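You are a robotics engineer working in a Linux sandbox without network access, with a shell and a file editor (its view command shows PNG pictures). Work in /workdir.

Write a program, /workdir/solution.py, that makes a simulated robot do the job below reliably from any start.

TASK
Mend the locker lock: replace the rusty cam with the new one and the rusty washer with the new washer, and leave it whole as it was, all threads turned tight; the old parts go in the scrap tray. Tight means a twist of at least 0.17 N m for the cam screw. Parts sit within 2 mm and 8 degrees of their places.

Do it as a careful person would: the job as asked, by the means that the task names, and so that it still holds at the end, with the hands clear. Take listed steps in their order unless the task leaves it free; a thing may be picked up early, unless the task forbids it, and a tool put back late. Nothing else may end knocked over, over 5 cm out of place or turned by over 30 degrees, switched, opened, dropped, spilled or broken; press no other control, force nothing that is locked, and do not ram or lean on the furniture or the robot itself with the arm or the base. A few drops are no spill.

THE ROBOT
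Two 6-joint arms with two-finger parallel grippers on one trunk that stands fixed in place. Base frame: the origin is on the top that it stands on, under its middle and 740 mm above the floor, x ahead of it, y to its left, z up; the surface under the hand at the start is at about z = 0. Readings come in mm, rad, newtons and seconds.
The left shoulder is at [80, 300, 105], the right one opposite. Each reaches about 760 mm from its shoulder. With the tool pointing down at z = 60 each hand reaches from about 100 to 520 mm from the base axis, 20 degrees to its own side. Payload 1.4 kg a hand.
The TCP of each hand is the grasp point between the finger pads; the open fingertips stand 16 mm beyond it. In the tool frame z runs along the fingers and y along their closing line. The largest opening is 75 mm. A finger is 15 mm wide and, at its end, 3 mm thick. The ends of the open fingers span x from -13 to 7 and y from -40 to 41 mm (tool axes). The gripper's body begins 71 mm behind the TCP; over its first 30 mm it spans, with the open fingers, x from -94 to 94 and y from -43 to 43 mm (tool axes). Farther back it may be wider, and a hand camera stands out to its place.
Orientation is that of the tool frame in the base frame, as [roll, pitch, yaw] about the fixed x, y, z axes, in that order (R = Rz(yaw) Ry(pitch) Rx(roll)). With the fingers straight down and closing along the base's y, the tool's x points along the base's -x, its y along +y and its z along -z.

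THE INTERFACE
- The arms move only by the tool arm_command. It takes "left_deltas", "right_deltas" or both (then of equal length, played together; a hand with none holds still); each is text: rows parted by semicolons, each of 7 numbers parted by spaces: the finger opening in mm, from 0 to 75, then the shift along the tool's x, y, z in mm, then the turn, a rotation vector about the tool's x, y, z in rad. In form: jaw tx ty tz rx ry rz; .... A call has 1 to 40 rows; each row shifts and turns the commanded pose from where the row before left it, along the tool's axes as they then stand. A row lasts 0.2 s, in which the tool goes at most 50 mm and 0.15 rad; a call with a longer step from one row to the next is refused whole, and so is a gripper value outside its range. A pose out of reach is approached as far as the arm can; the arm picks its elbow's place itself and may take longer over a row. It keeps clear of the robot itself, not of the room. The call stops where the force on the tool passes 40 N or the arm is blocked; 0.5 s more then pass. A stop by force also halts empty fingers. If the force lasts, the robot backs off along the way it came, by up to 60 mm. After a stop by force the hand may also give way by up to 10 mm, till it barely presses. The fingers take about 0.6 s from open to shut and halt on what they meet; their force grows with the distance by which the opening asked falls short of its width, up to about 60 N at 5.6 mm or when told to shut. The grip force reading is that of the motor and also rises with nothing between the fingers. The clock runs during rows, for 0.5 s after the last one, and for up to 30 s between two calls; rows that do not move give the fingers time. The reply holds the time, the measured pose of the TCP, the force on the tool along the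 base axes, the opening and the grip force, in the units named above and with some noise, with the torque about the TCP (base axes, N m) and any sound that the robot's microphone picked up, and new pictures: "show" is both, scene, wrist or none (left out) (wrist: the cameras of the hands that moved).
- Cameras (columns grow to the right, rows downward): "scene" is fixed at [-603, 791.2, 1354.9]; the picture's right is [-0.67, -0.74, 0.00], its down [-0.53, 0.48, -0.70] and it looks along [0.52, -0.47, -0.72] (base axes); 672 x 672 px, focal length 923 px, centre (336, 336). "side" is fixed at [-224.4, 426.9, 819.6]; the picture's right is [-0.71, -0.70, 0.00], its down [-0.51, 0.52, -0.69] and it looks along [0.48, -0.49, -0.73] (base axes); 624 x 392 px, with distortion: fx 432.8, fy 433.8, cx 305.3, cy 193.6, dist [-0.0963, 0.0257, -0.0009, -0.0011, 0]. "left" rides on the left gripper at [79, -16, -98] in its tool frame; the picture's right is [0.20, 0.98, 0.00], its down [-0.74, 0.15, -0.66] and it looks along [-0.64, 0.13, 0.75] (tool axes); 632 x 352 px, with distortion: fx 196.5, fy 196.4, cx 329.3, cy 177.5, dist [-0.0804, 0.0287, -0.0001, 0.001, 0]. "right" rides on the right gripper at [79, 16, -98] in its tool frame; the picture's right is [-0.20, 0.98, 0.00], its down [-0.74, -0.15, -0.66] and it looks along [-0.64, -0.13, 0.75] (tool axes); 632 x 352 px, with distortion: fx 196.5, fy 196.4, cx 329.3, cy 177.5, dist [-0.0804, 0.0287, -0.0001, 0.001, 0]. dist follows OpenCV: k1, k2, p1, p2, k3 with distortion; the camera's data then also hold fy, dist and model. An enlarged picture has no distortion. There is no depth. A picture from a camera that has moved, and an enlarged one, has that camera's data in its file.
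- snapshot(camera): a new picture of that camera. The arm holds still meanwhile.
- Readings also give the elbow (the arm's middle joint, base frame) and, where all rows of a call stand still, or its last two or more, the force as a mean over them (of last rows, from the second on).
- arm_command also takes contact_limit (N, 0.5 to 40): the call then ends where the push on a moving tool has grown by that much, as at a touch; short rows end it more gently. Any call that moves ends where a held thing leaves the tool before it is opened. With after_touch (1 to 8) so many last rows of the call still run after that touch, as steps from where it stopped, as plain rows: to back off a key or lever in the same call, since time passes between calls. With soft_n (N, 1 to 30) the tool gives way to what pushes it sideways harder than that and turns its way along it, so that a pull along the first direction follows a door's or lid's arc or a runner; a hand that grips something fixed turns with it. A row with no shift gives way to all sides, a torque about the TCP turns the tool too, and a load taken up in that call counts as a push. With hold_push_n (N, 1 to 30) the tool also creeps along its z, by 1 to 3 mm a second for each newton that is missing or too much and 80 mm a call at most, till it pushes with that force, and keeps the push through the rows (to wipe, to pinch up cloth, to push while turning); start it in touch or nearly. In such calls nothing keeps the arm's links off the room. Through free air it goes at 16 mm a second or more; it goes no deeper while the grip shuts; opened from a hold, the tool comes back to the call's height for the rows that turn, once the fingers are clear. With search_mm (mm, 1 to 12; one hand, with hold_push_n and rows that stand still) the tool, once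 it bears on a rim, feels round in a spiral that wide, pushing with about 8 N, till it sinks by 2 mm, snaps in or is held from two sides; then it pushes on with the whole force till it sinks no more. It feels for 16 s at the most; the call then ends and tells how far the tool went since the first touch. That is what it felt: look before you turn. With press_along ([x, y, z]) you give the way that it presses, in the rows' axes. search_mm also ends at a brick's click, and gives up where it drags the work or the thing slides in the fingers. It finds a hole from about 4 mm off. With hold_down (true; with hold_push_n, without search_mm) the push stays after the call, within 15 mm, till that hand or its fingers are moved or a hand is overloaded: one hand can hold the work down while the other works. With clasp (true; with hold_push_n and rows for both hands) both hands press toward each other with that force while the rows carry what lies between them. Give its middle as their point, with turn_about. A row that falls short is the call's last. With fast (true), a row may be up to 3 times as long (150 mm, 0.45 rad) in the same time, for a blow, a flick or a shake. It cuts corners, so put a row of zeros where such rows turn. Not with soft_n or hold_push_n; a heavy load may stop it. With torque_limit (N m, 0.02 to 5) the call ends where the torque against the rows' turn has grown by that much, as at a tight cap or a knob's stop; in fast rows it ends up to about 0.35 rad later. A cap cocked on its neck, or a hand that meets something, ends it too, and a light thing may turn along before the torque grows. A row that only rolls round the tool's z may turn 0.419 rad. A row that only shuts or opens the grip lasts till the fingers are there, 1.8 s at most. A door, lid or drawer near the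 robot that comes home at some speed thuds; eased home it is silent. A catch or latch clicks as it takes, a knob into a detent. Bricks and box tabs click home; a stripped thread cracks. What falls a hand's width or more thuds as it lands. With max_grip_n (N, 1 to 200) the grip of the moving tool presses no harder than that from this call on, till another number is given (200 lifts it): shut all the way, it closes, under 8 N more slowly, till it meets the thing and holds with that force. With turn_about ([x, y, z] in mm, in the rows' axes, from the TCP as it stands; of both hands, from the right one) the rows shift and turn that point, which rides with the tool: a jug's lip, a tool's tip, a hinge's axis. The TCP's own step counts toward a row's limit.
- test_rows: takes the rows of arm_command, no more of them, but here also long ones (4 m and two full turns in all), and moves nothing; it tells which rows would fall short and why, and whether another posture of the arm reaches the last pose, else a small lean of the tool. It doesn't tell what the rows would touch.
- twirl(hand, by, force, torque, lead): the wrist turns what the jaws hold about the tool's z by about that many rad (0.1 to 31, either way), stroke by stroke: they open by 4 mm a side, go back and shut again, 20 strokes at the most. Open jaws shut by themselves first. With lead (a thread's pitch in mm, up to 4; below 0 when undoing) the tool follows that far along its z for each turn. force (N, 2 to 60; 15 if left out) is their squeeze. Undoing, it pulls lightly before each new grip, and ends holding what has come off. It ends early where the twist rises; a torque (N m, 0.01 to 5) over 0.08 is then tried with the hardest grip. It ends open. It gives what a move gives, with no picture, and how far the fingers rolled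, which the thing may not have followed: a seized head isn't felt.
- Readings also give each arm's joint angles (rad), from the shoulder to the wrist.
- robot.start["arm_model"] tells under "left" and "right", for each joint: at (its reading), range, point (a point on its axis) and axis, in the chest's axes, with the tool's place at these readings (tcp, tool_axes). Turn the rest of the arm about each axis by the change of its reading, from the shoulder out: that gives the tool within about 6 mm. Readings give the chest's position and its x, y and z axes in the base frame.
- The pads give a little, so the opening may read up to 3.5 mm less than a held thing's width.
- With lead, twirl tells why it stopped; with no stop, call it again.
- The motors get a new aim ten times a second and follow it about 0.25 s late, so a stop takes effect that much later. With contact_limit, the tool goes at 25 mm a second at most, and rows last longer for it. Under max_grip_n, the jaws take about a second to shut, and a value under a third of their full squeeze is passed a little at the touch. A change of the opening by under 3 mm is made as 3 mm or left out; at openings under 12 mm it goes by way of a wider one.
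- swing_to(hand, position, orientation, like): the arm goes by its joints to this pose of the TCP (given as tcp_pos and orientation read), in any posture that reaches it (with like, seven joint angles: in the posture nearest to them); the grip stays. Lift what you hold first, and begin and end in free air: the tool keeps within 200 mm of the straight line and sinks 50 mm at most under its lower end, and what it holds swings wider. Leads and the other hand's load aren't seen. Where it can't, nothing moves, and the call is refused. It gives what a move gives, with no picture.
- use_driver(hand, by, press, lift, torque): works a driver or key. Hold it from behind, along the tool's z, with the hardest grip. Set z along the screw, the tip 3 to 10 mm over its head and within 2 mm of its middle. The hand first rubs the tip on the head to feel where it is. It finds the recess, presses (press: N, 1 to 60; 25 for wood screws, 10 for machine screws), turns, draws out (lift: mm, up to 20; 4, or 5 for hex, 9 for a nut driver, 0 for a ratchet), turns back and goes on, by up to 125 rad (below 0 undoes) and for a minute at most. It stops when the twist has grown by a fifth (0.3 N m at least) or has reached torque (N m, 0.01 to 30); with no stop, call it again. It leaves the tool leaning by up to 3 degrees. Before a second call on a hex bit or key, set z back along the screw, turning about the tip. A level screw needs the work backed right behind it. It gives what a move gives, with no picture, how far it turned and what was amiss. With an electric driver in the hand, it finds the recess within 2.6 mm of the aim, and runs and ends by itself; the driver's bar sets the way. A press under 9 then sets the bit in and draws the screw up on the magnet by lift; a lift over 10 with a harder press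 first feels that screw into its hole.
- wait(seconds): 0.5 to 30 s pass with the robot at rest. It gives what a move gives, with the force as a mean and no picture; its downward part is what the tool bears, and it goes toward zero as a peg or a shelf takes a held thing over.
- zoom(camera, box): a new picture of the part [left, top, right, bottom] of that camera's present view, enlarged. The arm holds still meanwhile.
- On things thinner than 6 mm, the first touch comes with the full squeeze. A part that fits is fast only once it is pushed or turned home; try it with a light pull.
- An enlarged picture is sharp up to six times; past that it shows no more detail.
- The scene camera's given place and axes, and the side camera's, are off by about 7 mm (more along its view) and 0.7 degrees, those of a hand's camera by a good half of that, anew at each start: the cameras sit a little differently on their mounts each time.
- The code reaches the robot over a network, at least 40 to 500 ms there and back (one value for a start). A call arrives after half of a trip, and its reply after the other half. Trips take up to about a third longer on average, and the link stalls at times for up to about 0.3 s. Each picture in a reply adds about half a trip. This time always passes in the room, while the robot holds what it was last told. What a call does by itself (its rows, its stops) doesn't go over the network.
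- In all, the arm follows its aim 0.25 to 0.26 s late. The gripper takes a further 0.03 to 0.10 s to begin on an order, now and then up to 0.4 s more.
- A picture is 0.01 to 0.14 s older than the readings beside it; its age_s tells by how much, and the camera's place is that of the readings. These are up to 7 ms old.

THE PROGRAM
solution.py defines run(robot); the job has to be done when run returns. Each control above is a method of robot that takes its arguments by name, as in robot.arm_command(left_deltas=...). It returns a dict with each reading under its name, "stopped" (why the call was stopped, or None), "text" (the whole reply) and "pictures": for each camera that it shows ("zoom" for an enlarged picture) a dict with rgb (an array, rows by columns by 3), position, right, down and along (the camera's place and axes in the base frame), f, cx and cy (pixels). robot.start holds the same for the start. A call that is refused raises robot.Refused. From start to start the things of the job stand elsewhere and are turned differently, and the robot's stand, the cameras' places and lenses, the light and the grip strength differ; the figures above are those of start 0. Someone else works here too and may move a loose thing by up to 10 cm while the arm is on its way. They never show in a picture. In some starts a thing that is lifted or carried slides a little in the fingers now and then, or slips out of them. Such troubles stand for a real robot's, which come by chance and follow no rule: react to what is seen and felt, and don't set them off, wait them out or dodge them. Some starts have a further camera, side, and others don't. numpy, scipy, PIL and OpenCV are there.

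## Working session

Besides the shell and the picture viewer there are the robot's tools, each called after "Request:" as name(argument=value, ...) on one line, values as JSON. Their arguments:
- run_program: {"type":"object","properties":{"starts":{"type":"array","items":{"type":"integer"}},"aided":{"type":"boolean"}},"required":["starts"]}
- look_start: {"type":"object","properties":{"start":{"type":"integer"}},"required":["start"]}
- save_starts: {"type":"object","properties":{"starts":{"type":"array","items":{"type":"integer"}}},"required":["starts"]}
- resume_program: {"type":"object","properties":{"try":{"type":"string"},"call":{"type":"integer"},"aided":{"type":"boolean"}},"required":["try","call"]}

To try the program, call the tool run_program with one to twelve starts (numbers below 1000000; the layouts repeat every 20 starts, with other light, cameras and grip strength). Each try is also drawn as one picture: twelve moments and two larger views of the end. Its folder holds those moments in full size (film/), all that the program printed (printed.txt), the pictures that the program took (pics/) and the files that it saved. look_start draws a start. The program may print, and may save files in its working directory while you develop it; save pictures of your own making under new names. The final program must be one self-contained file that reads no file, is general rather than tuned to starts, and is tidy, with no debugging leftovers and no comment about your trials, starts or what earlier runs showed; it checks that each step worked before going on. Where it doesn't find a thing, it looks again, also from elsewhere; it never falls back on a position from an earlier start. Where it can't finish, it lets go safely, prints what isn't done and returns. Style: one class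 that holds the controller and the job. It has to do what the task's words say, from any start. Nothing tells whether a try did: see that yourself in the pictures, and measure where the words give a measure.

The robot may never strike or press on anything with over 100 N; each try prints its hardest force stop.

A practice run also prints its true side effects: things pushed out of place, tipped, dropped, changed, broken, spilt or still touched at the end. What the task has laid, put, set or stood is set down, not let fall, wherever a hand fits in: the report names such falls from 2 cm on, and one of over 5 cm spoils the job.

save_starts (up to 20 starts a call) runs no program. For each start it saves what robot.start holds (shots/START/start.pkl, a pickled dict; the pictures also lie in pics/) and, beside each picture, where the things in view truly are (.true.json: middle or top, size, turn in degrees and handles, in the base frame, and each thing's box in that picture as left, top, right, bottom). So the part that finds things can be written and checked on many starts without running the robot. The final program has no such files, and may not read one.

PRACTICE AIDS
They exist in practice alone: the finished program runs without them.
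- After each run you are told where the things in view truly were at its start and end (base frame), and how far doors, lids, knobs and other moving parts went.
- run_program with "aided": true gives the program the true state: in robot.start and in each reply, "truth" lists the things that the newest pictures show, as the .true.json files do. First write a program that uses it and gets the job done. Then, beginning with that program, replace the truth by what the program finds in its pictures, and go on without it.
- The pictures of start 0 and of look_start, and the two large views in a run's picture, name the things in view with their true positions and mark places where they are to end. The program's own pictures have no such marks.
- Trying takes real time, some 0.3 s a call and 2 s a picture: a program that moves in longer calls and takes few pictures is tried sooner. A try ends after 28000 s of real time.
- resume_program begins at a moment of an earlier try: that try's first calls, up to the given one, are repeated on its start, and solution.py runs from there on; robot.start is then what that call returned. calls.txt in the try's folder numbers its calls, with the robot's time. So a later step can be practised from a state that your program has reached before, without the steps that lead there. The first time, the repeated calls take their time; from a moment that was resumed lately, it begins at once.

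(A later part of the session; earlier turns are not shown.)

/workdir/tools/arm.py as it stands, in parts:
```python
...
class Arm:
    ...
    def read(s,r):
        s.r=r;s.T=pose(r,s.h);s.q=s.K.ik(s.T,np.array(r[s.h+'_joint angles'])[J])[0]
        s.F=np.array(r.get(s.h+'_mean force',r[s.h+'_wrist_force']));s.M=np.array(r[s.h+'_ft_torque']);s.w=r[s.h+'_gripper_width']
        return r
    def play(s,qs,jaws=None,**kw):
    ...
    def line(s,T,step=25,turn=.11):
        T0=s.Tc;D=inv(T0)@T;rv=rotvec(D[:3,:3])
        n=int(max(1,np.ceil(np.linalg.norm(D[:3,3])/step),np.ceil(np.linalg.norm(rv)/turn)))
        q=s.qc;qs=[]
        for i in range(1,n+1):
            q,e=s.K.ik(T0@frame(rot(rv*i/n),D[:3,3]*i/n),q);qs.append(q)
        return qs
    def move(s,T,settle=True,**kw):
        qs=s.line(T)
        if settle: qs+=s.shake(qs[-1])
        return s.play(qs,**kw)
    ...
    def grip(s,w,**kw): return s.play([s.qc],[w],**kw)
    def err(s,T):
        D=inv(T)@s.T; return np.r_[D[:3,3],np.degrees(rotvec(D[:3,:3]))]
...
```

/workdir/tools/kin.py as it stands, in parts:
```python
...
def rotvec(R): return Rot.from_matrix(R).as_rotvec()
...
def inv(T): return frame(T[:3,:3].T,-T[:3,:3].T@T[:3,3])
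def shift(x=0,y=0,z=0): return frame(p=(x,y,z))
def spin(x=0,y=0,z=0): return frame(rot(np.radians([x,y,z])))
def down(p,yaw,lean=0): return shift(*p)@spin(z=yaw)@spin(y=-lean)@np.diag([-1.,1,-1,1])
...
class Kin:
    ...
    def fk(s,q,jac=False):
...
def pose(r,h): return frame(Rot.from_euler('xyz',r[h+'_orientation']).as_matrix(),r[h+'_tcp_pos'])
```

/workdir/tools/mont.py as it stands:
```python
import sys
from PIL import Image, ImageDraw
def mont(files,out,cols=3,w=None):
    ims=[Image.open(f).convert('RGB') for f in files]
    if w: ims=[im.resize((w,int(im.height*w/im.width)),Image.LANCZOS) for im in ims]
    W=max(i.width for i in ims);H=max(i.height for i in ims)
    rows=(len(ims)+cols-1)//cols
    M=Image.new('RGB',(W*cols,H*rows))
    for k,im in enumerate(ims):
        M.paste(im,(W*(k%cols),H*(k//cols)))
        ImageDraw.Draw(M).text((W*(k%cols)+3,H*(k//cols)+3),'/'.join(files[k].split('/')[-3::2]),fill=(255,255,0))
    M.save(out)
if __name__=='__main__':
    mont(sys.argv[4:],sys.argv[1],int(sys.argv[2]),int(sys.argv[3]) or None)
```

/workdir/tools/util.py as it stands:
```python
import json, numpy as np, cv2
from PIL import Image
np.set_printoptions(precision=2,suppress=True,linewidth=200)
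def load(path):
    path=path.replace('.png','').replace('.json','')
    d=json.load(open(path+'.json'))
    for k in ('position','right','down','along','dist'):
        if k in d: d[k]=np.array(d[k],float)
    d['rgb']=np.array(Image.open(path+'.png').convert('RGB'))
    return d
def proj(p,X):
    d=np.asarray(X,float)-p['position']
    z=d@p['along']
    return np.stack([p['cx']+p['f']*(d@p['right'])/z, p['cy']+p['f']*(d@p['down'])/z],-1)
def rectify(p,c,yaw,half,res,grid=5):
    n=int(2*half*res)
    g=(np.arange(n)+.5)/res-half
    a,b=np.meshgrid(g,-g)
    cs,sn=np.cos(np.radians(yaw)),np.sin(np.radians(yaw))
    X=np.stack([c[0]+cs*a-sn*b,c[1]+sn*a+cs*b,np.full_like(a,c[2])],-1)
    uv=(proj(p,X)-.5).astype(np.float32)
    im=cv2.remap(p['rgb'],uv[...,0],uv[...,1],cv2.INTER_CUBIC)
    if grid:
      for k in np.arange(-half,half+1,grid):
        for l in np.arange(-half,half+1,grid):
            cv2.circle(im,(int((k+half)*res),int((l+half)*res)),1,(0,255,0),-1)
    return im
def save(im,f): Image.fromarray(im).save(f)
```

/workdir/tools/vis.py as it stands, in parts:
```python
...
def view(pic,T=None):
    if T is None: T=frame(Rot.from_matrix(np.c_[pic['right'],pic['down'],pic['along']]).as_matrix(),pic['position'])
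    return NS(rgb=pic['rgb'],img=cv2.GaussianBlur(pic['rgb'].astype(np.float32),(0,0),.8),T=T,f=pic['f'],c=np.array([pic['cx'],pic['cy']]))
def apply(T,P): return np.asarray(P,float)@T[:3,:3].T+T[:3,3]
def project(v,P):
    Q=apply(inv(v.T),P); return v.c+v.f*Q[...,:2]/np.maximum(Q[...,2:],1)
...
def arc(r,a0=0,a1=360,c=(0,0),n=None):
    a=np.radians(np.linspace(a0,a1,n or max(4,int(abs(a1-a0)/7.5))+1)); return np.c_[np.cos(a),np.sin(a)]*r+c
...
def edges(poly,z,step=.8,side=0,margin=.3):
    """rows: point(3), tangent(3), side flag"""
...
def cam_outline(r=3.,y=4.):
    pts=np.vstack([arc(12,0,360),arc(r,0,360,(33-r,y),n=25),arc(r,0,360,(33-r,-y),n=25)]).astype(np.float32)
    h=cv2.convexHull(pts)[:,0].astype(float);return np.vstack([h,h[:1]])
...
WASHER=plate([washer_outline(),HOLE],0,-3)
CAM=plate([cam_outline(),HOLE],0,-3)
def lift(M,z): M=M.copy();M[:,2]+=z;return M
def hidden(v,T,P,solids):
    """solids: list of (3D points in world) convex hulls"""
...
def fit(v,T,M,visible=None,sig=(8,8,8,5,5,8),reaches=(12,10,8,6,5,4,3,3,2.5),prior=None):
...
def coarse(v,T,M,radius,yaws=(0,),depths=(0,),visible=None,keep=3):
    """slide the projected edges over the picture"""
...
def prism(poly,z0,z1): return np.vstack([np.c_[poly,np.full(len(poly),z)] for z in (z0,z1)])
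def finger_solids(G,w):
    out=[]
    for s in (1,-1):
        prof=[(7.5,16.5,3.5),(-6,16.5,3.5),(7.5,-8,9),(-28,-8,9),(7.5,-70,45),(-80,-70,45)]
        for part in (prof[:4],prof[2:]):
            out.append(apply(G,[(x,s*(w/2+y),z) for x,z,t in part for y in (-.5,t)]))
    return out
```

```bash
cd /workdir; cat > tools/plot.py <<'EOF'
import numpy as np, cv2
COL=[(255,0,0),(0,130,0),(0,0,255),(200,120,0),(160,0,160),(0,150,150)]
def plot(series,title='',size=(420,300),xl=None,yl=None,line=False):
    W,H=size;im=np.full((H,W,3),255,np.uint8)
    X=np.concatenate([s[0] for s in series]);Y=np.concatenate([s[1] for s in series])
    xl=xl or (X.min(),X.max());yl=yl or (Y.min(),Y.max())
    def px(x,y): return (int(40+(x-xl[0])/(xl[1]-xl[0]+1e-9)*(W-50)),int(H-20-(y-yl[0])/(yl[1]-yl[0]+1e-9)*(H-35)))
    for lim,ax in((xl,0),(yl,1)):
        st=10**np.floor(np.log10((lim[1]-lim[0])/2+1e-9));st*=1 if (lim[1]-lim[0])/st<10 else 2
        for t in np.arange(np.ceil(lim[0]/st)*st,lim[1]+1e-9,st):
            a,b=(px(t,yl[0]),px(t,yl[1])) if ax==0 else (px(xl[0],t),px(xl[1],t))
            cv2.line(im,a,b,(220,220,220) if abs(t)>1e-9 else (120,120,120));cv2.putText(im,f'{t:.4g}',(a[0]-8,H-5) if ax==0 else (2,a[1]+4),0,.35,(0,0,0))
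    for k,(x,y) in enumerate(series):
        P=[px(a,b) for a,b in zip(x,y)]
        for p in P: cv2.circle(im,p,2,COL[k%6],-1)
        if line: cv2.polylines(im,[np.array(P)],False,COL[k%6])
    cv2.putText(im,title,(45,12),0,.45,(0,0,0));return im
EOF
python3 - <<'EOF'
import sys,pickle,glob; sys.path.insert(0,'tools')
from util import *; from plot import *
L=pickle.load(open(sorted(glob.glob('runs/*'))[-1]+'/log.pkl','rb'))
ims=[plot([(np.array([l[1][j] for l in L if l[0]==n])*1e3,np.array([l[2][j] for l in L if l[0]==n])*1e3) for n in (1,2)],f'j{j+1}',yl=(-12,12),size=(500,380)) for j in range(6)]
save(np.vstack([np.hstack(ims[:3]),np.hstack(ims[3:])]),'pics/m.png')
EOF
```

```text
(no output)
```

View /workdir/pics/m.png

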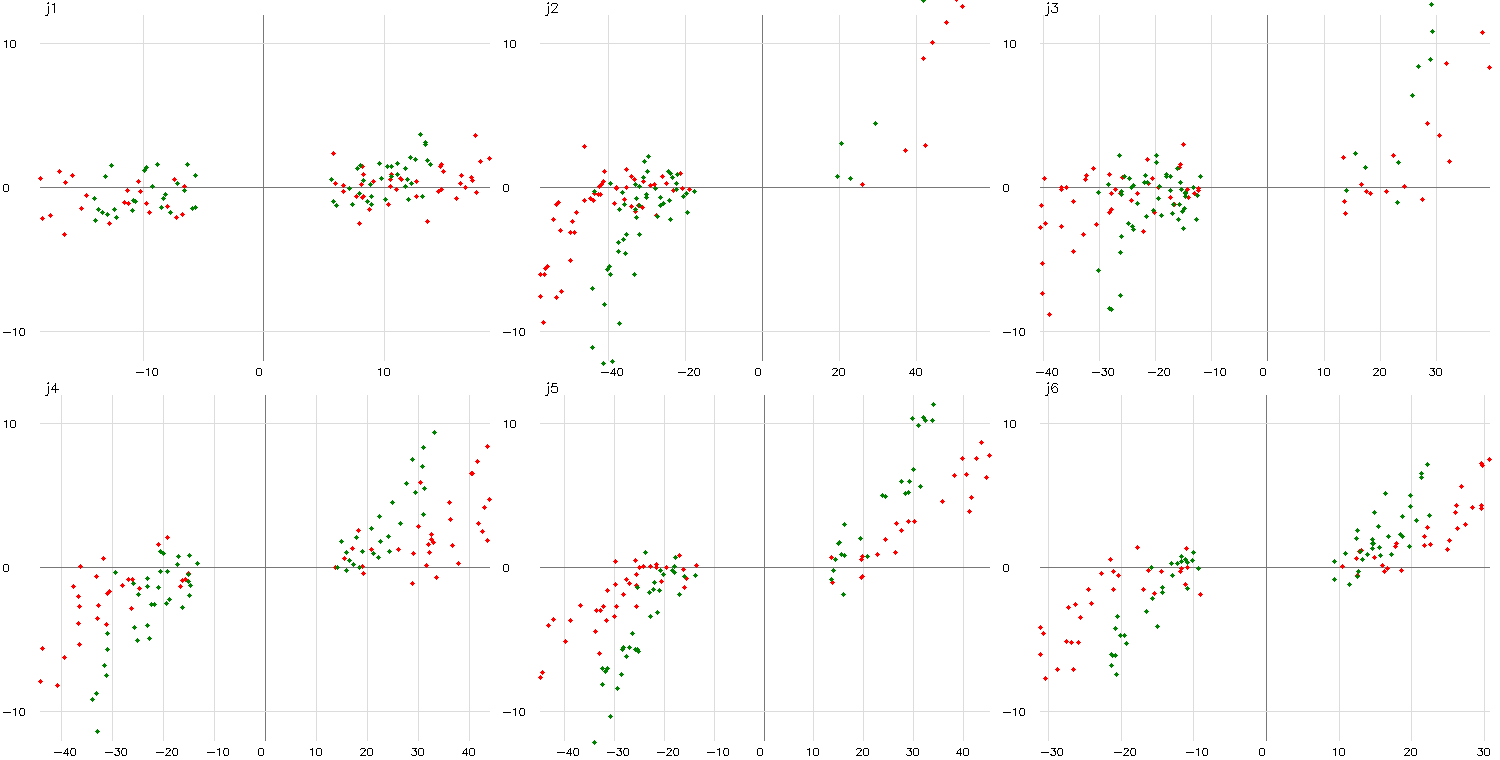

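```bash
cd /workdir
cat >> tools/vis.py <<'EOF'
def finger_model(w):
    out=[]
    for s in (1,-1):
        y=s*(w/2+.1)
        out+=[edges([(4.5,y,16),(-3,y,16)],0,.7),edges([(-5.6,y,14.5),(-18.5,y,0)],0,1.5),
              edges([(6.7,y+s*1.2,15.3),(6.7,y+s*2.1,15.3)],0,.15),edges([(7,y+s*3.18,13),(7.1,y+s*5.73,-2)],0,1)]
    return np.vstack(out)
_A=CAM[np.abs(CAM[:,:2]).max(1)>5];_B=lift(WASHER[np.abs(WASHER[:,:2]).max(1)>5],-3)
STACK=np.vstack([_A,_B])
def stack_vis(v,G,w):
    def vis(T):
        m=~hidden(v,T,STACK[:,:3],finger_solids(G,w)+[apply(T,prism(arc(7.5),0,1.2)),apply(T,prism(arc(5),0,5))])
        m[len(_A):]&=~hidden(v,T,STACK[len(_A):,:3],[apply(T,prism(cam_outline(),0,-3))])
        return m
    return vis
EOF
cat > tools/arm2.py <<'EOF'
from arm import *; from vis import *
import pickle
class Arm2(Arm):
    def __init__(s,robot,h):
        super().__init__(robot,h)
        s.a0=np.array([[10,30,20,19,18,12],[10,22,20,19,18,12]])*1e-3
        s.base=pickle.load(open('/workdir/shots/0/start.pkl','rb'))
        s.C=inv(pose(s.base,h))@view(s.base['pictures'][h]).T
        s.fix=np.eye(4)
    def look(s,X,k=4.5):
        v=NS(T=s.T@s.fix@s.C,f=196.5,c=np.array([329.3,177.5]));u,w=project(v,X);a,b=316/k,176/k
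        u=np.clip(u,a,632-a);w=np.clip(w,b,352-b)
        pic=s.robot.zoom(camera=s.h,box=[int(u-a),int(w-b),int(u+a),int(w+b)])['pictures']['zoom']
        v=view(pic);s.T=v.T@inv(s.C) if 0 else s.T
        v.T=s.T@s.fix@s.C
        return v
    def calibrate(s):
        s.grip(60);v=s.look(apply(s.T,[3,0,8]));M=finger_model(s.w)
        v.T=s.C
        f=max([fit(v,T,M,sig=(9,9,9,.05,.05,.05)) for T in coarse(v,np.eye(4),M,14,(0,),(-9,-6,-3,0,3,6,9))],key=lambda f:f.score)
        s.fix=inv(f.T);print('cal',f.T[:3,3],f.score);return v,f
    def fine(s,T,tol=(.3,.3,.3,.6),n=15,verbose=False):
        W=np.r_[1/np.array(tol[:3]),[57.3/tol[3]]*3]
        for i in range(n):
            F,Jm=s.K.fk(s.q,True)
            e=np.r_[T[:3,3]-s.T[:3,3],rotvec(T[:3,:3]@s.T[:3,:3].T)]*W
            if verbose: print('   ',s.err(T))
            if np.abs(e).max()<1: break
            A=Jm*W[:,None];use=np.ones(6,bool)
            while True:
                B=A*use;dq=np.linalg.solve(B.T@B+np.eye(6)*(.3/.004)**2,B.T@e)
                weak=np.where(use,np.abs(dq)*np.linalg.norm(A,axis=0),9e9)
                if weak.min()>.6 or use.sum()==1: break
                use[weak.argmin()]=False
            if np.abs(dq).max()>.008: dq=np.linalg.solve(A,e);use=np.abs(dq)>.001;dq*=use
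            side=(dq>0).astype(int);j=np.arange(6);q=s.q.copy()
            a=np.sign(dq)*(s.a0[side,j]+np.minimum(np.abs(dq)/.7,np.abs(dq)+.004))
            s.play([q+a,q+a,q+dq])
            miss=np.abs(dq)-(s.q-q)*np.sign(dq)
            s.a0[side,j]+=use*np.clip(.6*miss,-.004,.003)
        return i
    def sync(s):
        s.qc=s.q.copy();s.Tc=s.K.fk(s.q)
    def show(s,tag=''):
        print(tag,s.r['time_s'],s.T[:3,3],'w',s.w,'g',s.r[s.h+'_grasp_force'],'F',s.F,'M',s.M,s.r['stopped'],[(t['centre'],t['yaw'],t['tilt']) for t in s.r.get('truth',[]) if t['name']=='cam screw'])
def extra(r): return [l for l in r['text'].split('\n') if not l.startswith(('left','right','chest','time_s'))]
EOF
cat > solution.py <<'EOF'
import sys,pickle; sys.path.insert(0,'/workdir/tools')
from arm2 import *
def run(robot):
    A=Arm2(robot,'right');A.calibrate()
    c=[t for t in robot.start['truth'] if t['name']=='cam screw'][0]['centre']
    L=shift(c[0],c[1],60)@spin(z=90)
    yaw=np.degrees(np.arctan2(c[1]+300,c[0]-60))-90
    A.move(down([c[0],c[1],115],yaw+90))
    def see(L,wide):
        v=A.look(apply(L,[5,0,0]),4.5);vis=stack_vis(v,A.T,A.w)
        fs=[fit(v,T,STACK,vis) for T in (coarse(v,L,STACK,25,(-5,0,5),(-12,0,12),vis) if wide else [L])]
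        f=max(fs,key=lambda f:f.score);print('lock',f.T[:3,3],np.degrees(rotvec((f.T@spin(z=-90))[:3,:3])),f.score);return f.T
    L=see(L,1)
    A.move(L@down([0,0,35],yaw));L=see(L,1)
    A.grip(30)
    print(A.fine(L@down([0,0,24],yaw),verbose=True));L=see(L,0)
    print(A.fine(L@down([0,0,20],yaw),verbose=True));L=see(L,0)
    print(A.fine(L@down([0,0,17.6],yaw),verbose=True));L=see(L,0)
    A.grip(16);A.show('16');A.look(L[:3,3],6)
    A.grip(0);A.show('shut');A.look(L[:3,3],6)
    for k in range(1):
        q=A.qc;T=A.Tc
        for i in range(6):
            A.move(T@spin(z=-5*(i+1)),settle=False);A.look(L[:3,3],6);A.read(robot.wait(seconds=.5));A.show(f'turn {-5*(i+1)}');print(A.err(T),A.r[A.h+'_joint angles'][-1])
    pickle.dump(L,open('L.pkl','wb'))
EOF
```

```text
(no output)
```

Request:
run_program(starts=[5], aided=true)

```text
start 5: the program ran to its end; ended at 55 s after 53 calls; force stops 0; side effects: rp screw is still touched; picture: runs/010_start5/film.png
truly, at the start (base frame, mm): new washer middle [218.0, 0.0, 10.0], turned 21.0 degrees; new cam middle [175.0, -29.0, 18.0], turned -62.0 degrees; cam screw middle [300.0, -190.0, 57.0], turned -90.0 degrees; rusty cam middle [300.0, -179.0, 58.0], turned -90.0 degrees; rusty washer middle [300.0, -190.0, 55.0], turned -90.0 degrees; scrap tray top [235.0, 135.0, 4.0], turned -110.0 degrees; leaflet middle [578.0, -308.0, 133.0], turned -103.0 degrees; red scrap tray middle [235.0, 135.0, 15.0], turned -110.0 degrees; cross screwdriver middle [371.0, -60.0, 15.0], turned -81.0 degrees; spares board middle [213.0, -48.0, 10.0], turned -62.0 degrees
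truly, at the end (base frame, mm): new washer middle [218.0, 0.0, 10.0], turned 21.0 degrees; new cam middle [175.0, -29.0, 18.0], turned -62.0 degrees; cam screw middle [300.0, -190.0, 57.0], turned -62.0 degrees; rusty cam middle [300.0, -179.0, 58.0], turned -89.0 degrees; rusty washer middle [300.0, -190.0, 56.0], turned -90.0 degrees; scrap tray top [235.0, 135.0, 4.0], turned -110.0 degrees; cross screwdriver middle [371.0, -60.0, 15.0], turned -81.0 degrees; spares board middle [213.0, -48.0, 10.0], turned -62.0 degrees; red scrap tray middle [235.0, 135.0, 15.0], turned -110.0 degrees; leaflet middle [578.0, -308.0, 133.0], turned -103.0 degrees
0.02  0.77  0.25]
    [-1.99  0.35 -1.23  0.08 -0.2   0.07]
    [-1.53  0.13 -1.17  0.08 -0.09  0.08]
    [0.34 0.   0.16 0.08 0.31 0.08]
4
lock [ 300.84 -179.26   61.  ] [ 2.45 -4.62  2.47] 0.8183686060141022
    [-0.56  0.3  -3.84 -0.02  0.24  0.01]
    [ 1.71  0.71 -0.13 -0.02  0.36  0.01]
    [-1.6   0.23  0.47 -0.02  0.13  0.01]
    [ 0.52  0.07  0.48 -0.13  0.3   0.07]
    [-1.74  0.01 -1.13 -0.01 -0.5   0.07]
    [ 0.89  0.3  -0.36 -0.13  0.01  0.01]
    [ 0.6   0.03 -0.03 -0.01  0.01  0.13]
    [-0.06  0.11  0.53 -0.02  0.13 -0.04]
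    [ 0.11  0.2   0.51 -0.02  0.13 -0.04]
    [ 0.19  0.02  0.4  -0.01  0.13  0.07]
    [-0.46 -0.25 -0.84 -0.01 -0.22  0.13]
    [-0.45  0.2  -0.74 -0.12 -0.22  0.13]
    [-0.09 -0.2  -0.27 -0.01  0.01  0.07]
12
lock [ 300.52 -179.64   60.93] [ 2.44 -4.58  2.47] 0.7998730185897894
    [-0.54 -0.   -2.71 -0.   -0.03  0.07]
    [-0.34  0.3  -0.01 -0.12  0.26  0.07]
    [ 0.53  0.57  1.22 -0.01  0.37  0.01]
    [ 0.13  0.75  0.25 -0.01  0.08 -0.04]
    [ 0.23  0.35  0.34 -0.    0.08  0.07]
    [ 0.04  0.26  0.25 -0.    0.08  0.07]
5
lock [ 300.16 -179.48   60.93] [ 2.45 -4.63  2.48] 0.788138101919279
16 40.6 [ 299.  -180.2   78.2] w 16.1 g 0.0 F [-0.68  0.08 -0.13] M [ 0.02  0.01 -0.01] None [([300.0, -190.0, 57.0], -90.0, 0)]
shut 41.9 [ 299.  -180.2   78.4] w 9.0 g 53.7 F [-0.27 -0.38  2.  ] M [ 0.03  0.01 -0.02] None [([300.0, -190.0, 57.0], -90.0, 0)]
turn -5 44.2 [ 298.8 -179.5   78.5] w 9.0 g 54.1 F [-1.18  0.5   0.85] M [-0.02 -0.09 -0.09] None [([300.0, -190.0, 57.0], -87.0, 0)]
[-0.12  0.97 -0.03 -0.4   0.1  -3.21] -0.056
turn -10 46.4 [ 299.  -179.1   78.6] w 9.0 g 53.5 F [0.63 1.   1.82] M [-0.01  0.02 -0.06] None [([300.0, -190.0, 57.0], -82.0, 0)]
[-0.49  1.23 -0.1  -0.43  0.09 -8.12] -0.129
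turn -15 48.5 [ 299.1 -178.7   78.7] w 9.0 g 54.3 F [0.85 1.24 2.1 ] M [-0.02 -0.02 -0.05] None [([300.0, -190.0, 57.0], -77.0, 0)]
[ -0.77   1.54  -0.17  -0.51   0.17 -13.54] -0.209
turn -20 50.6 [ 299.2 -178.6   78.8] w 9.0 g 53.3 F [0.8  2.04 2.11] M [-0.01  0.01 -0.07] None [([300.0, -190.0, 57.0], -72.0, 0)]
[ -0.91   1.59  -0.26  -0.62   0.28 -18.28] -0.281
turn -25 52.7 [ 299.6 -178.1   78.9] w 9.0 g 53.8 F [1.15 2.56 3.03] M [-0.05 -0.01 -0.06] None [([300.0, -190.0, 57.0], -67.0, 0)]
[ -1.5    1.85  -0.3   -0.8    0.54 -23.6 ] -0.361
turn -30 54.8 [ 299.6 -177.8   79.1] w 9.0 g 54.1 F [2.05 2.93 3.15] M [-0.04  0.04 -0.07] None [([300.0, -190.0, 57.0], -62.0, 0)]
[ -1.65   2.12  -0.49  -0.77   0.15 -28.44] -0.435
```

```bash
cd /workdir; R=$(ls -d runs/* | tail -1); head -c 2600 $R/printed.txt; F=($R/pics/*zoom.png); python3 tools/mont.py pics/m.png 3 0 ${F[@]:4:6}
```

```text
cal [-5.85  3.    3.24] 0.7155761722446333
lock [ 301.98 -179.48   59.94] [ 2.34 -4.42  2.33] 0.8811506120409128
lock [ 301.51 -178.54   61.09] [ 2.56 -4.65  2.54] 0.864349837886672
    [ 1.6  -1.05 -8.2   0.09  0.66  0.25]
    [ 4.43 -0.9   1.48 -0.02  0.77  0.25]
    [-1.99  0.35 -1.23  0.08 -0.2   0.07]
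    [-1.53  0.13 -1.17  0.08 -0.09  0.08]
    [0.34 0.   0.16 0.08 0.31 0.08]
4
lock [ 300.84 -179.26   61.  ] [ 2.45 -4.62  2.47] 0.8183686060141022
    [-0.56  0.3  -3.84 -0.02  0.24  0.01]
    [ 1.71  0.71 -0.13 -0.02  0.36  0.01]
    [-1.6   0.23  0.47 -0.02  0.13  0.01]
    [ 0.52  0.07  0.48 -0.13  0.3   0.07]
    [-1.74  0.01 -1.13 -0.01 -0.5   0.07]
    [ 0.89  0.3  -0.36 -0.13  0.01  0.01]
    [ 0.6   0.03 -0.03 -0.01  0.01  0.13]
    [-0.06  0.11  0.53 -0.02  0.13 -0.04]
    [ 0.11  0.2   0.51 -0.02  0.13 -0.04]
    [ 0.19  0.02  0.4  -0.01  0.13  0.07]
    [-0.46 -0.25 -0.84 -0.01 -0.22  0.13]
    [-0.45  0.2  -0.74 -0.12 -0.22  0.13]
    [-0.09 -0.2  -0.27 -0.01  0.01  0.07]
12
lock [ 300.52 -179.64   60.93] [ 2.44 -4.58  2.47] 0.7998730185897894
    [-0.54 -0.   -2.71 -0.   -0.03  0.07]
    [-0.34  0.3  -0.01 -0.12  0.26  0.07]
    [ 0.53  0.57  1.22 -0.01  0.37  0.01]
    [ 0.13  0.75  0.25 -0.01  0.08 -0.04]
    [ 0.23  0.35  0.34 -0.    0.08  0.07]
    [ 0.04  0.26  0.25 -0.    0.08  0.07]
5
lock [ 300.16 -179.48   60.93] [ 2.45 -4.63  2.48] 0.788138101919279
16 40.6 [ 299.  -180.2   78.2] w 16.1 g 0.0 F [-0.68  0.08 -0.13] M [ 0.02  0.01 -0.01] None [([300.0, -190.0, 57.0], -90.0, 0)]
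shut 41.9 [ 299.  -180.2   78.4] w 9.0 g 53.7 F [-0.27 -0.38  2.  ] M [ 0.03  0.01 -0.02] None [([300.0, -190.0, 57.0], -90.0, 0)]
turn -5 44.2 [ 298.8 -179.5   78.5] w 9.0 g 54.1 F [-1.18  0.5   0.85] M [-0.02 -0.09 -0.09] None [([300.0, -190.0, 57.0], -87.0, 0)]
[-0.12  0.97 -0.03 -0.4   0.1  -3.21] -0.056
turn -10 46.4 [ 299.  -179.1   78.6] w 9.0 g 53.5 F [0.63 1.   1.82] M [-0.01  0.02 -0.06] None [([300.0, -190.0, 57.0], -82.0, 0)]
[-0.49  1.23 -0.1  -0.43  0.09 -8.12] -0.129
turn -15 48.5 [ 299.1 -178.7   78.7] w 9.0 g 54.3 F [0.85 1.24 2.1 ] M [-0.02 -0.02 -0.05] None [([300.0, -190.0, 57.0], -77.0, 0)]
[ -0.77   1.54  -0.17  -0.51   0.17 -13.54] -0.209
turn -20 50.6 [ 299.2 -178.6   78.8] w 9.0 g 53.3 F [0.8  2.04 2.11] M [-0.01  0.01 -0.07] None [([300.0, -190.0, 57.0], -72.0, 0)]
[ -0.91   1.59  -0.26  -0.62   0.28 -18.28] -0.281
turn -25 52.7 [ 299.6 -178.1   78.9] w 9.0 g 53.8 F [1.15 2.56 3.03] M [-0.05 -0.01 -0.06] None [([300.0, -190.0, 57.0], -67.0, 0)]
[ -1.5    1.85  -0.3   -0.8    0.54 -23.6 ] -0.361
turn -30 54.8 [ 299.6 -177.8   79.1
```

View /workdir/pics/m.png

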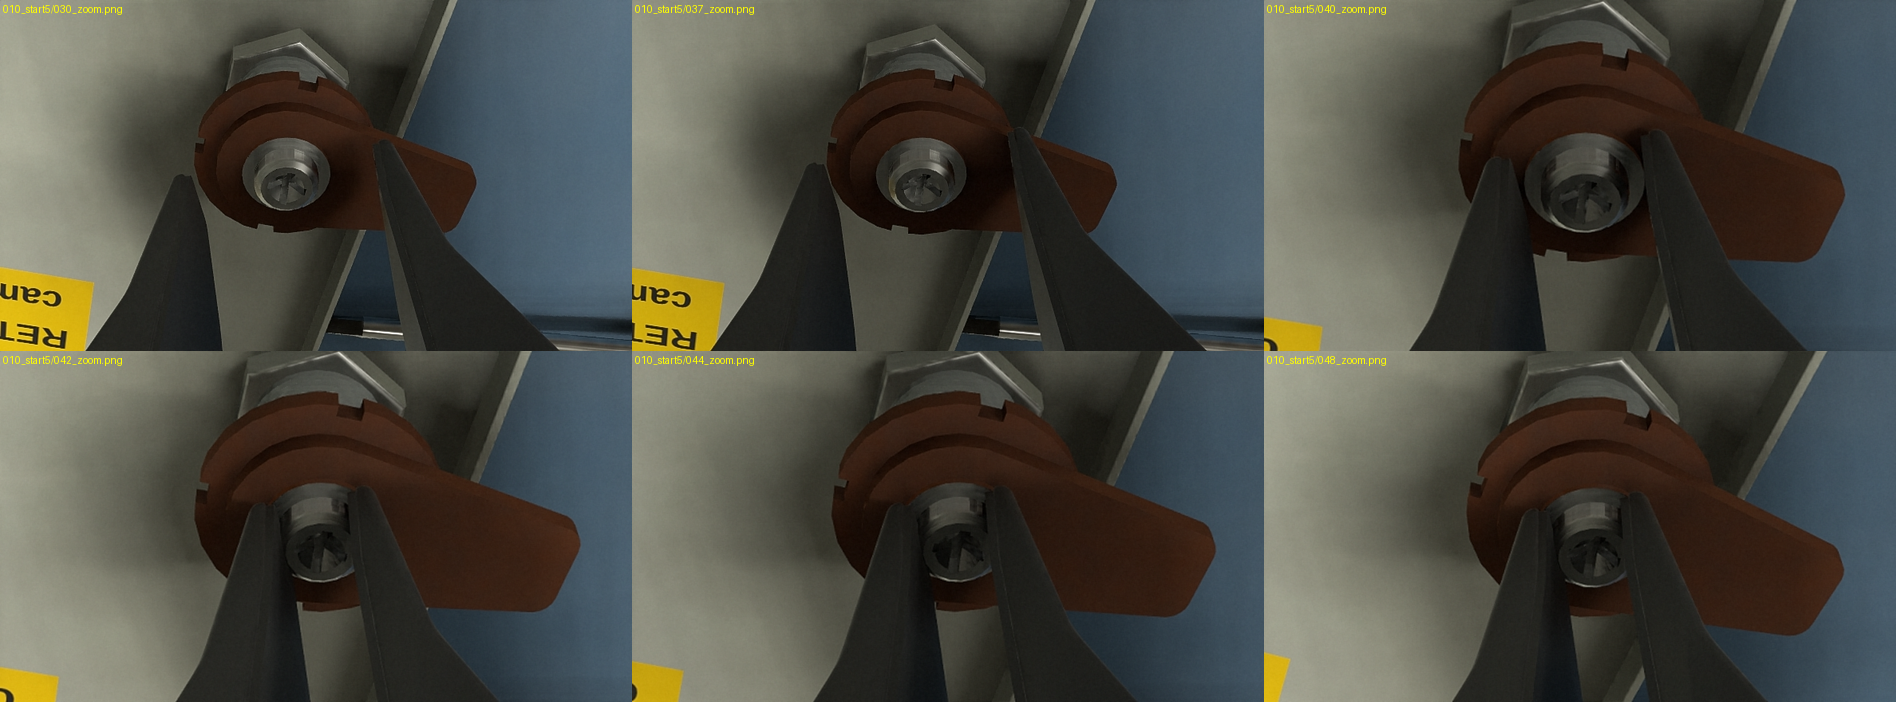

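```bash
cd /workdir; sed -n 30,45p runs/010_start5/calls.txt; cat > solution.py <<'EOF'
import sys,pickle; sys.path.insert(0,'/workdir/tools')
from arm2 import *
def run(robot):
    A=Arm2(robot,'right');A.jaw=0
    T=A.Tc;T0=A.T
    for a in list(range(3,61,3))+list(range(54,-30,-6)):
        A.play(A.line(T@spin(z=a))+[A.line(T@spin(z=a))[-1]]*2)
        if a%6==0: A.look(apply(A.T,[0,0,16]),6)
        r=A.read(robot.wait(seconds=.5))
        print(a,'%.1f'%np.degrees(rotvec((inv(T0)@A.T)[:3,:3]))[2],'lag',np.round((A.qc-A.q)*1e3),'w',A.w,'F',A.F,'M',A.M,[(t['yaw']) for t in r['truth'] if t['name'] in('cam screw','rusty cam')],extra(r))
EOF
```

```text
30 39.4 s arm_command
31 39.5 s zoom
32 40.6 s arm_command
33 40.8 s zoom
34 41.9 s arm_command
35 42.0 s zoom
36 42.9 s arm_command
37 43.0 s zoom
38 44.2 s wait
39 45.0 s arm_command
40 45.2 s zoom
41 46.4 s wait
42 47.2 s arm_command
43 47.3 s zoom
44 48.5 s wait
45 49.3 s arm_command
```

Request:
resume_program(try="010_start5", call=34, aided=true)

```text
start 5: the program ran to its end; ended at 126 s after 92 calls; force stops 0; side effects: rp screw is still touched; picture: runs/011_start5/film.png
truly, at the start (base frame, mm): new washer middle [218.0, 0.0, 10.0], turned 21.0 degrees; new cam middle [175.0, -29.0, 18.0], turned -62.0 degrees; cam screw middle [300.0, -190.0, 57.0], turned -90.0 degrees; rusty cam middle [300.0, -179.0, 58.0], turned -90.0 degrees; rusty washer middle [300.0, -190.0, 55.0], turned -90.0 degrees; scrap tray top [235.0, 135.0, 4.0], turned -110.0 degrees; leaflet middle [578.0, -308.0, 133.0], turned -103.0 degrees; red scrap tray middle [235.0, 135.0, 15.0], turned -110.0 degrees; cross screwdriver middle [371.0, -60.0, 15.0], turned -81.0 degrees; spares board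 middle [213.0, -48.0, 10.0], turned -62.0 degrees
truly, at the end (base frame, mm): new washer middle [218.0, 0.0, 10.0], turned 21.0 degrees; new cam middle [175.0, -29.0, 18.0], turned -62.0 degrees; cam screw middle [300.0, -190.0, 57.0], turned -69.0 degrees; rusty cam middle [300.0, -179.0, 58.0], turned -90.0 degrees; rusty washer middle [300.0, -190.0, 56.0], turned -90.0 degrees; scrap tray top [235.0, 135.0, 4.0], turned -110.0 degrees; cross screwdriver middle [371.0, -60.0, 15.0], turned -81.0 degrees; spares board middle [213.0, -48.0, 10.0], turned -62.0 degrees; red scrap tray middle [235.0, 135.0, 15.0], turned -110.0 degrees; leaflet middle [578.0, -308.0, 133.0], turned -103.0 degrees
.49] M [-0.15  0.08  0.11] [-103.0, -90.0] []
39 37.2 lag [ -9. -10.  18. -21. -17.  22.] w 9.2 F [2.36 0.09 3.39] M [-0.02 -0.03  0.11] [-103.0, -90.0] []
42 40.2 lag [-10.  -9.  17. -20. -18.  22.] w 9.2 F [2.52 0.   3.2 ] M [-0.08 -0.01  0.13] [-103.0, -90.0] []
45 43.0 lag [ -7.  -8.  15. -18. -12.  28.] w 9.2 F [ 2.63 -0.21  3.83] M [-0.02  0.03  0.15] [-104.0, -90.0] []
48 46.2 lag [ -6.  -6.  15. -19. -13.  25.] w 9.2 F [2.12 0.29 3.53] M [-0.05  0.01  0.11] [-104.0, -90.0] []
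51 48.8 lag [ -7. -10.  19. -22. -13.  32.] w 9.2 F [1.37 0.41 3.76] M [-0.01 -0.03  0.12] [-104.0, -90.0] []
54 52.1 lag [ -7. -11.  20. -24. -13.  27.] w 9.2 F [1.22 0.07 4.02] M [-0.03  0.02  0.1 ] [-104.0, -90.0] []
57 55.5 lag [ -8.  -8.  18. -24. -15.  18.] w 9.0 F [1.65 0.55 3.64] M [-0.02  0.03  0.12] [-104.0, -90.0] []
60 58.6 lag [ -9.  -8.  18. -24. -16.  15.] w 9.0 F [1.75 0.11 4.4 ] M [0.   0.02 0.03] [-104.0, -90.0] []
54 55.6 lag [  2.   4.   3. -16.  -7. -26.] w 9.0 F [-0.29  0.72  0.22] M [-0.04 -0.02 -0.14] [-104.0, -90.0] []
48 50.1 lag [  7.  14.  -9.  -4.   4. -30.] w 9.2 F [-1.4   0.53 -0.13] M [-0.03  0.03 -0.14] [-103.0, -90.0] []
42 44.0 lag [  8.  18. -14.   0.   7. -28.] w 9.2 F [-1.98 -0.07  0.1 ] M [ 0.02  0.02 -0.1 ] [-102.0, -90.0] []
36 38.0 lag [  8.  18. -16.   3.   9. -27.] w 9.2 F [-2.08 -0.36 -0.03] M [-0.07  0.01 -0.14] [-101.0, -90.0] []
30 32.2 lag [  9.  22. -20.   7.  10. -30.] w 9.2 F [-1.88 -0.66 -0.12] M [ 0.01  0.01 -0.14] [-101.0, -90.0] []
24 26.1 lag [ 10.  21. -20.   7.  12. -27.] w 9.2 F [-2.11 -0.25 -0.03] M [ 0.    0.01 -0.1 ] [-100.0, -90.0] []
18 19.6 lag [  5.  22. -21.   7.   7. -22.] w 9.0 F [-2.3  -1.6  -0.05] M [ 0.16  0.   -0.05] [-100.0, -90.0] []
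12 13.6 lag [  7.  22. -22.   7.  10. -20.] w 9.0 F [-3.24 -0.65 -0.07] M [ 0.   -0.08 -0.08] [-99.0, -90.0] []
6 8.2 lag [  9.  24. -23.   9.  10. -29.] w 9.0 F [-2.52 -1.09  0.16] M [ 0.03 -0.01 -0.09] [-99.0, -90.0] []
0 2.1 lag [ 10.  18. -17.   4.  12. -26.] w 9.0 F [-2.29 -1.05  0.07] M [ 0.05 -0.02 -0.13] [-94.0, -90.0] []
-6 -4.2 lag [ 10.  14. -13.   1.  13. -22.] w 9.0 F [-2.25 -0.67  0.36] M [-0.07  0.01 -0.06] [-88.0, -90.0] []
-12 -10.5 lag [  9.  11. -10.  -1.  12. -17.] w 9.0 F [-1.73 -1.21  0.04] M [ 0.03 -0.04 -0.08] [-81.0, -90.0] []
-18 -16.3 lag [  9.   8.  -5.  -3.  12. -20.] w 9.0 F [ 0.14 -0.6   1.63] M [ 0.07  0.06 -0.05] [-75.0, -90.0] []
-24 -22.5 lag [  9.   2.   3. -10.  13. -17.] w 9.0 F [0.38 0.14 1.46] M [ 0.03 -0.03 -0.03] [-69.0, -90.0] []
```

```bash
cd /workdir; R=$(ls -d runs/* | tail -1); head -12 $R/printed.txt
```

```text
3 1.5 lag [-4.  0.  0. -0. -5. 21.] w 9.0 F [-0.26 -0.98  0.37] M [0.01 0.02 0.14] [-90.0, -90.0] []
6 4.2 lag [-5.  1.  1. -2. -5. 27.] w 9.0 F [ 0.34 -0.84  0.77] M [ 0.07 -0.02  0.14] [-93.0, -90.0] []
9 7.0 lag [ -9.   1.   1.  -2. -10.  27.] w 9.0 F [ 0.44 -0.81  1.03] M [ 0.06 -0.04  0.14] [-95.0, -90.0] []
12 10.0 lag [ -9.  -1.   4.  -4. -11.  26.] w 9.0 F [-0.63 -0.67  0.27] M [ 0.05 -0.07  0.14] [-97.0, -90.0] []
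15 12.9 lag [ -9.  -2.   5.  -6. -11.  28.] w 9.0 F [-0.42  0.46  1.01] M [ 0.1  -0.01  0.19] [-99.0, -90.0] []
18 15.8 lag [ -9.  -4.   8.  -9. -12.  30.] w 9.0 F [ 0.31 -0.24  1.34] M [ 0.07 -0.06  0.14] [-100.0, -90.0] []
21 18.7 lag [-10.  -4.   9. -10. -12.  31.] w 9.0 F [1.29 0.37 3.18] M [-0.07  0.    0.2 ] [-100.0, -90.0] []
24 21.8 lag [ -9.  -6.  11. -12. -13.  30.] w 9.0 F [ 1.58 -0.1   3.61] M [ 0.05 -0.01  0.18] [-101.0, -90.0] []
27 24.7 lag [ -8.  -8.  14. -14. -12.  31.] w 9.2 F [ 1.57 -0.06  3.4 ] M [-0.02  0.02  0.17] [-102.0, -90.0] []
30 27.8 lag [ -9. -11.  17. -17. -15.  29.] w 9.2 F [ 1.82 -0.45  3.5 ] M [0.16 0.01 0.15] [-102.0, -90.0] []
33 30.9 lag [ -9. -10.  17. -18. -14.  28.] w 9.2 F [ 2.31 -0.41  3.43] M [-0.03 -0.01  0.14] [-103.0, -90.0] []
36 34.4 lag [ -8. -10.  17. -19. -15.  21.] w 9.2 F [2.3  0.25 3.49] M [-0.15  0.08  0.11] [-103.0, -90.0] []
```

```bash
cd /workdir; cat > solution.py <<'EOF'
import sys,pickle; sys.path.insert(0,'/workdir/tools')
from arm2 import *
def run(robot):
    A=Arm2(robot,'right');A.jaw=20;A.grip(20)
    T=A.T@shift(z=1.5);print(A.fine(T,n=8),A.err(T));A.look(apply(A.T,[0,0,16]),6)
    A.grip(0);A.show('shut');A.look(apply(A.T,[0,0,16]),6)
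    T=A.Tc;T0=A.T
    for a in list(range(4,61,4)):
        A.play(A.line(T@spin(z=a))+[A.line(T@spin(z=a))[-1]]*2)
        M=np.mean([A.read(robot.wait(seconds=.5))['right_ft_torque'] for i in range(3)],0)
        if a%8==0: A.look(apply(A.T,[0,0,16]),6)
        r=A.r
        print(a,'%.1f'%np.degrees(rotvec((inv(T0)@A.T)[:3,:3]))[2],'lag',np.round((A.qc-A.q)*1e3)[5],'w',A.w,'F',A.F,'M',M,[(t['yaw']) for t in r['truth'] if t['name'] in('cam screw','rusty cam')])
EOF
```

```text
(no output)
```

Request:
resume_program(try="010_start5", call=32, aided=true)

```text
start 5: the program ran to its end; ended at 123 s after 79 calls; force stops 0; side effects: rp screw is still touched; picture: runs/012_start5/film.png
truly, at the start (base frame, mm): new washer middle [218.0, 0.0, 10.0], turned 21.0 degrees; new cam middle [175.0, -29.0, 18.0], turned -62.0 degrees; cam screw middle [300.0, -190.0, 57.0], turned -90.0 degrees; rusty cam middle [300.0, -179.0, 58.0], turned -90.0 degrees; rusty washer middle [300.0, -190.0, 55.0], turned -90.0 degrees; scrap tray top [235.0, 135.0, 4.0], turned -110.0 degrees; leaflet middle [578.0, -308.0, 133.0], turned -103.0 degrees; red scrap tray middle [235.0, 135.0, 15.0], turned -110.0 degrees; cross screwdriver middle [371.0, -60.0, 15.0], turned -81.0 degrees; spares board middle [213.0, -48.0, 10.0], turned -62.0 degrees
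truly, at the end (base frame, mm): new washer middle [218.0, 0.0, 10.0], turned 21.0 degrees; new cam middle [175.0, -29.0, 18.0], turned -62.0 degrees; cam screw middle [300.0, -190.0, 57.0], turned -104.0 degrees; rusty cam middle [300.0, -180.0, 58.0], turned -90.0 degrees; rusty washer middle [300.0, -190.0, 55.0], turned -90.0 degrees; scrap tray top [235.0, 135.0, 4.0], turned -110.0 degrees; cross screwdriver middle [371.0, -60.0, 15.0], turned -81.0 degrees; spares board middle [213.0, -48.0, 10.0], turned -62.0 degrees; red scrap tray middle [235.0, 135.0, 15.0], turned -110.0 degrees; leaflet middle [578.0, -308.0, 133.0], turned -103.0 degrees
7 [ 0.69 -0.27 -0.36  0.01  0.23  0.11]
shut 52.6 [ 298.5 -180.7   76.7] w 13.1 g 53.6 F [-1.09  0.34 -0.13] M [-0.03 -0.03  0.  ] None [([300.0, -190.0, 57.0], -90.0, 0)]
4 2.7 lag 18.0 w 9.0 F [-0.39 -0.26  1.54] M [ 0.02 -0.02  0.06] [-91.0, -90.0]
8 6.2 lag 23.0 w 9.0 F [-0.27 -1.02  1.37] M [0.02 0.08 0.14] [-94.0, -90.0]
12 10.0 lag 26.0 w 9.0 F [-0.28 -0.34  1.26] M [ 0.12 -0.07  0.14] [-97.0, -90.0]
16 14.2 lag 23.0 w 9.0 F [-0.13 -0.94  1.33] M [ 0.05 -0.05  0.15] [-99.0, -90.0]
20 18.3 lag 21.0 w 9.0 F [0.96 0.28 2.69] M [-0.   -0.04  0.17] [-101.0, -90.0]
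24 22.2 lag 23.0 w 9.0 F [1.8  0.45 3.36] M [ 0.03 -0.01  0.12] [-101.0, -90.0]
28 26.3 lag 21.0 w 9.2 F [1.75 0.17 3.59] M [-0.03  0.04  0.13] [-102.0, -90.0]
32 30.3 lag 21.0 w 9.2 F [2.07 0.77 4.22] M [0.03 0.06 0.12] [-102.0, -90.0]
36 34.4 lag 20.0 w 9.2 F [2.21 0.69 3.94] M [-0.04  0.04  0.11] [-103.0, -90.0]
40 38.4 lag 20.0 w 9.2 F [2.34 0.67 3.97] M [0.02 0.02 0.1 ] [-103.0, -90.0]
44 42.2 lag 23.0 w 9.2 F [1.88 0.77 4.08] M [0.   0.02 0.11] [-104.0, -90.0]
48 46.5 lag 20.0 w 9.2 F [2.02 0.22 4.3 ] M [-0.05 -0.01  0.12] [-104.0, -90.0]
52 50.5 lag 18.0 w 9.2 F [1.83 0.48 4.28] M [-0.04 -0.    0.07] [-104.0, -90.0]
56 54.6 lag 16.0 w 9.0 F [2.03 0.21 4.29] M [-0.05  0.01  0.07] [-104.0, -90.0]
60 58.4 lag 18.0 w 9.0 F [1.35 0.5  4.98] M [ 0.01 -0.05  0.05] [-104.0, -90.0]
```

```bash
cd /workdir; R=$(ls -d runs/* | tail -1); F=($R/pics/*zoom.png); python3 tools/mont.py pics/m.png 3 0 ${F[@]: -9:3}
```

```text
(no output)
```

View /workdir/pics/m.png

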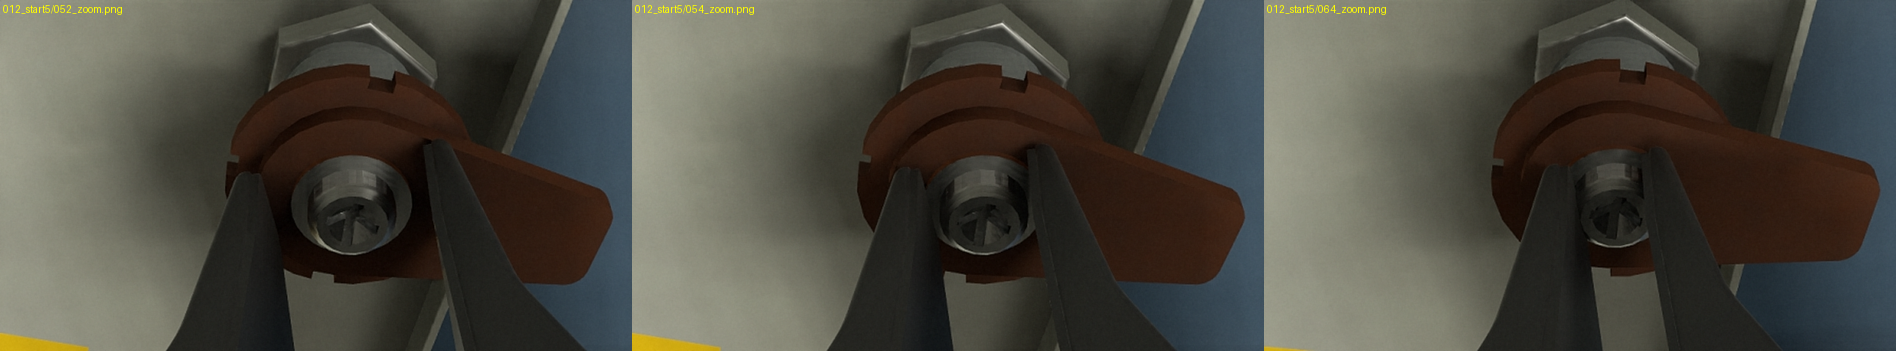

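```bash
cd /workdir; cat > solution.py <<'EOF'
import sys,pickle; sys.path.insert(0,'/workdir/tools')
from arm2 import *
def run(robot):
    A=Arm2(robot,'right');A.jaw=18;A.grip(18)
    T=A.T@shift(z=1.5);print(A.fine(T,n=8),A.err(T))
    A.play([A.qc]*10,hold_push_n=12);A.show('push');A.look(apply(A.T,[0,0,16]),6)
    A.jaw=0;A.play([A.qc]*8,hold_push_n=12);A.show('shut');A.look(apply(A.T,[0,0,16]),6)
    T=A.Tc;T0=A.T
    for a in list(range(10,71,10)):
        A.play(A.line(T@spin(z=a),turn=.04)+[A.line(T@spin(z=a))[-1]]*2,hold_push_n=15)
        A.look(apply(A.T,[0,0,16]),6)
        r=A.read(robot.wait(seconds=.5))
        print(a,'%.1f'%np.degrees(rotvec((inv(T0)@A.T)[:3,:3]))[2],'w',A.w,'F',A.F,'M',A.M,[(t['yaw']) for t in r['truth'] if t['name'] in('cam screw','rusty cam')])
EOF
```

```text
(no output)
```

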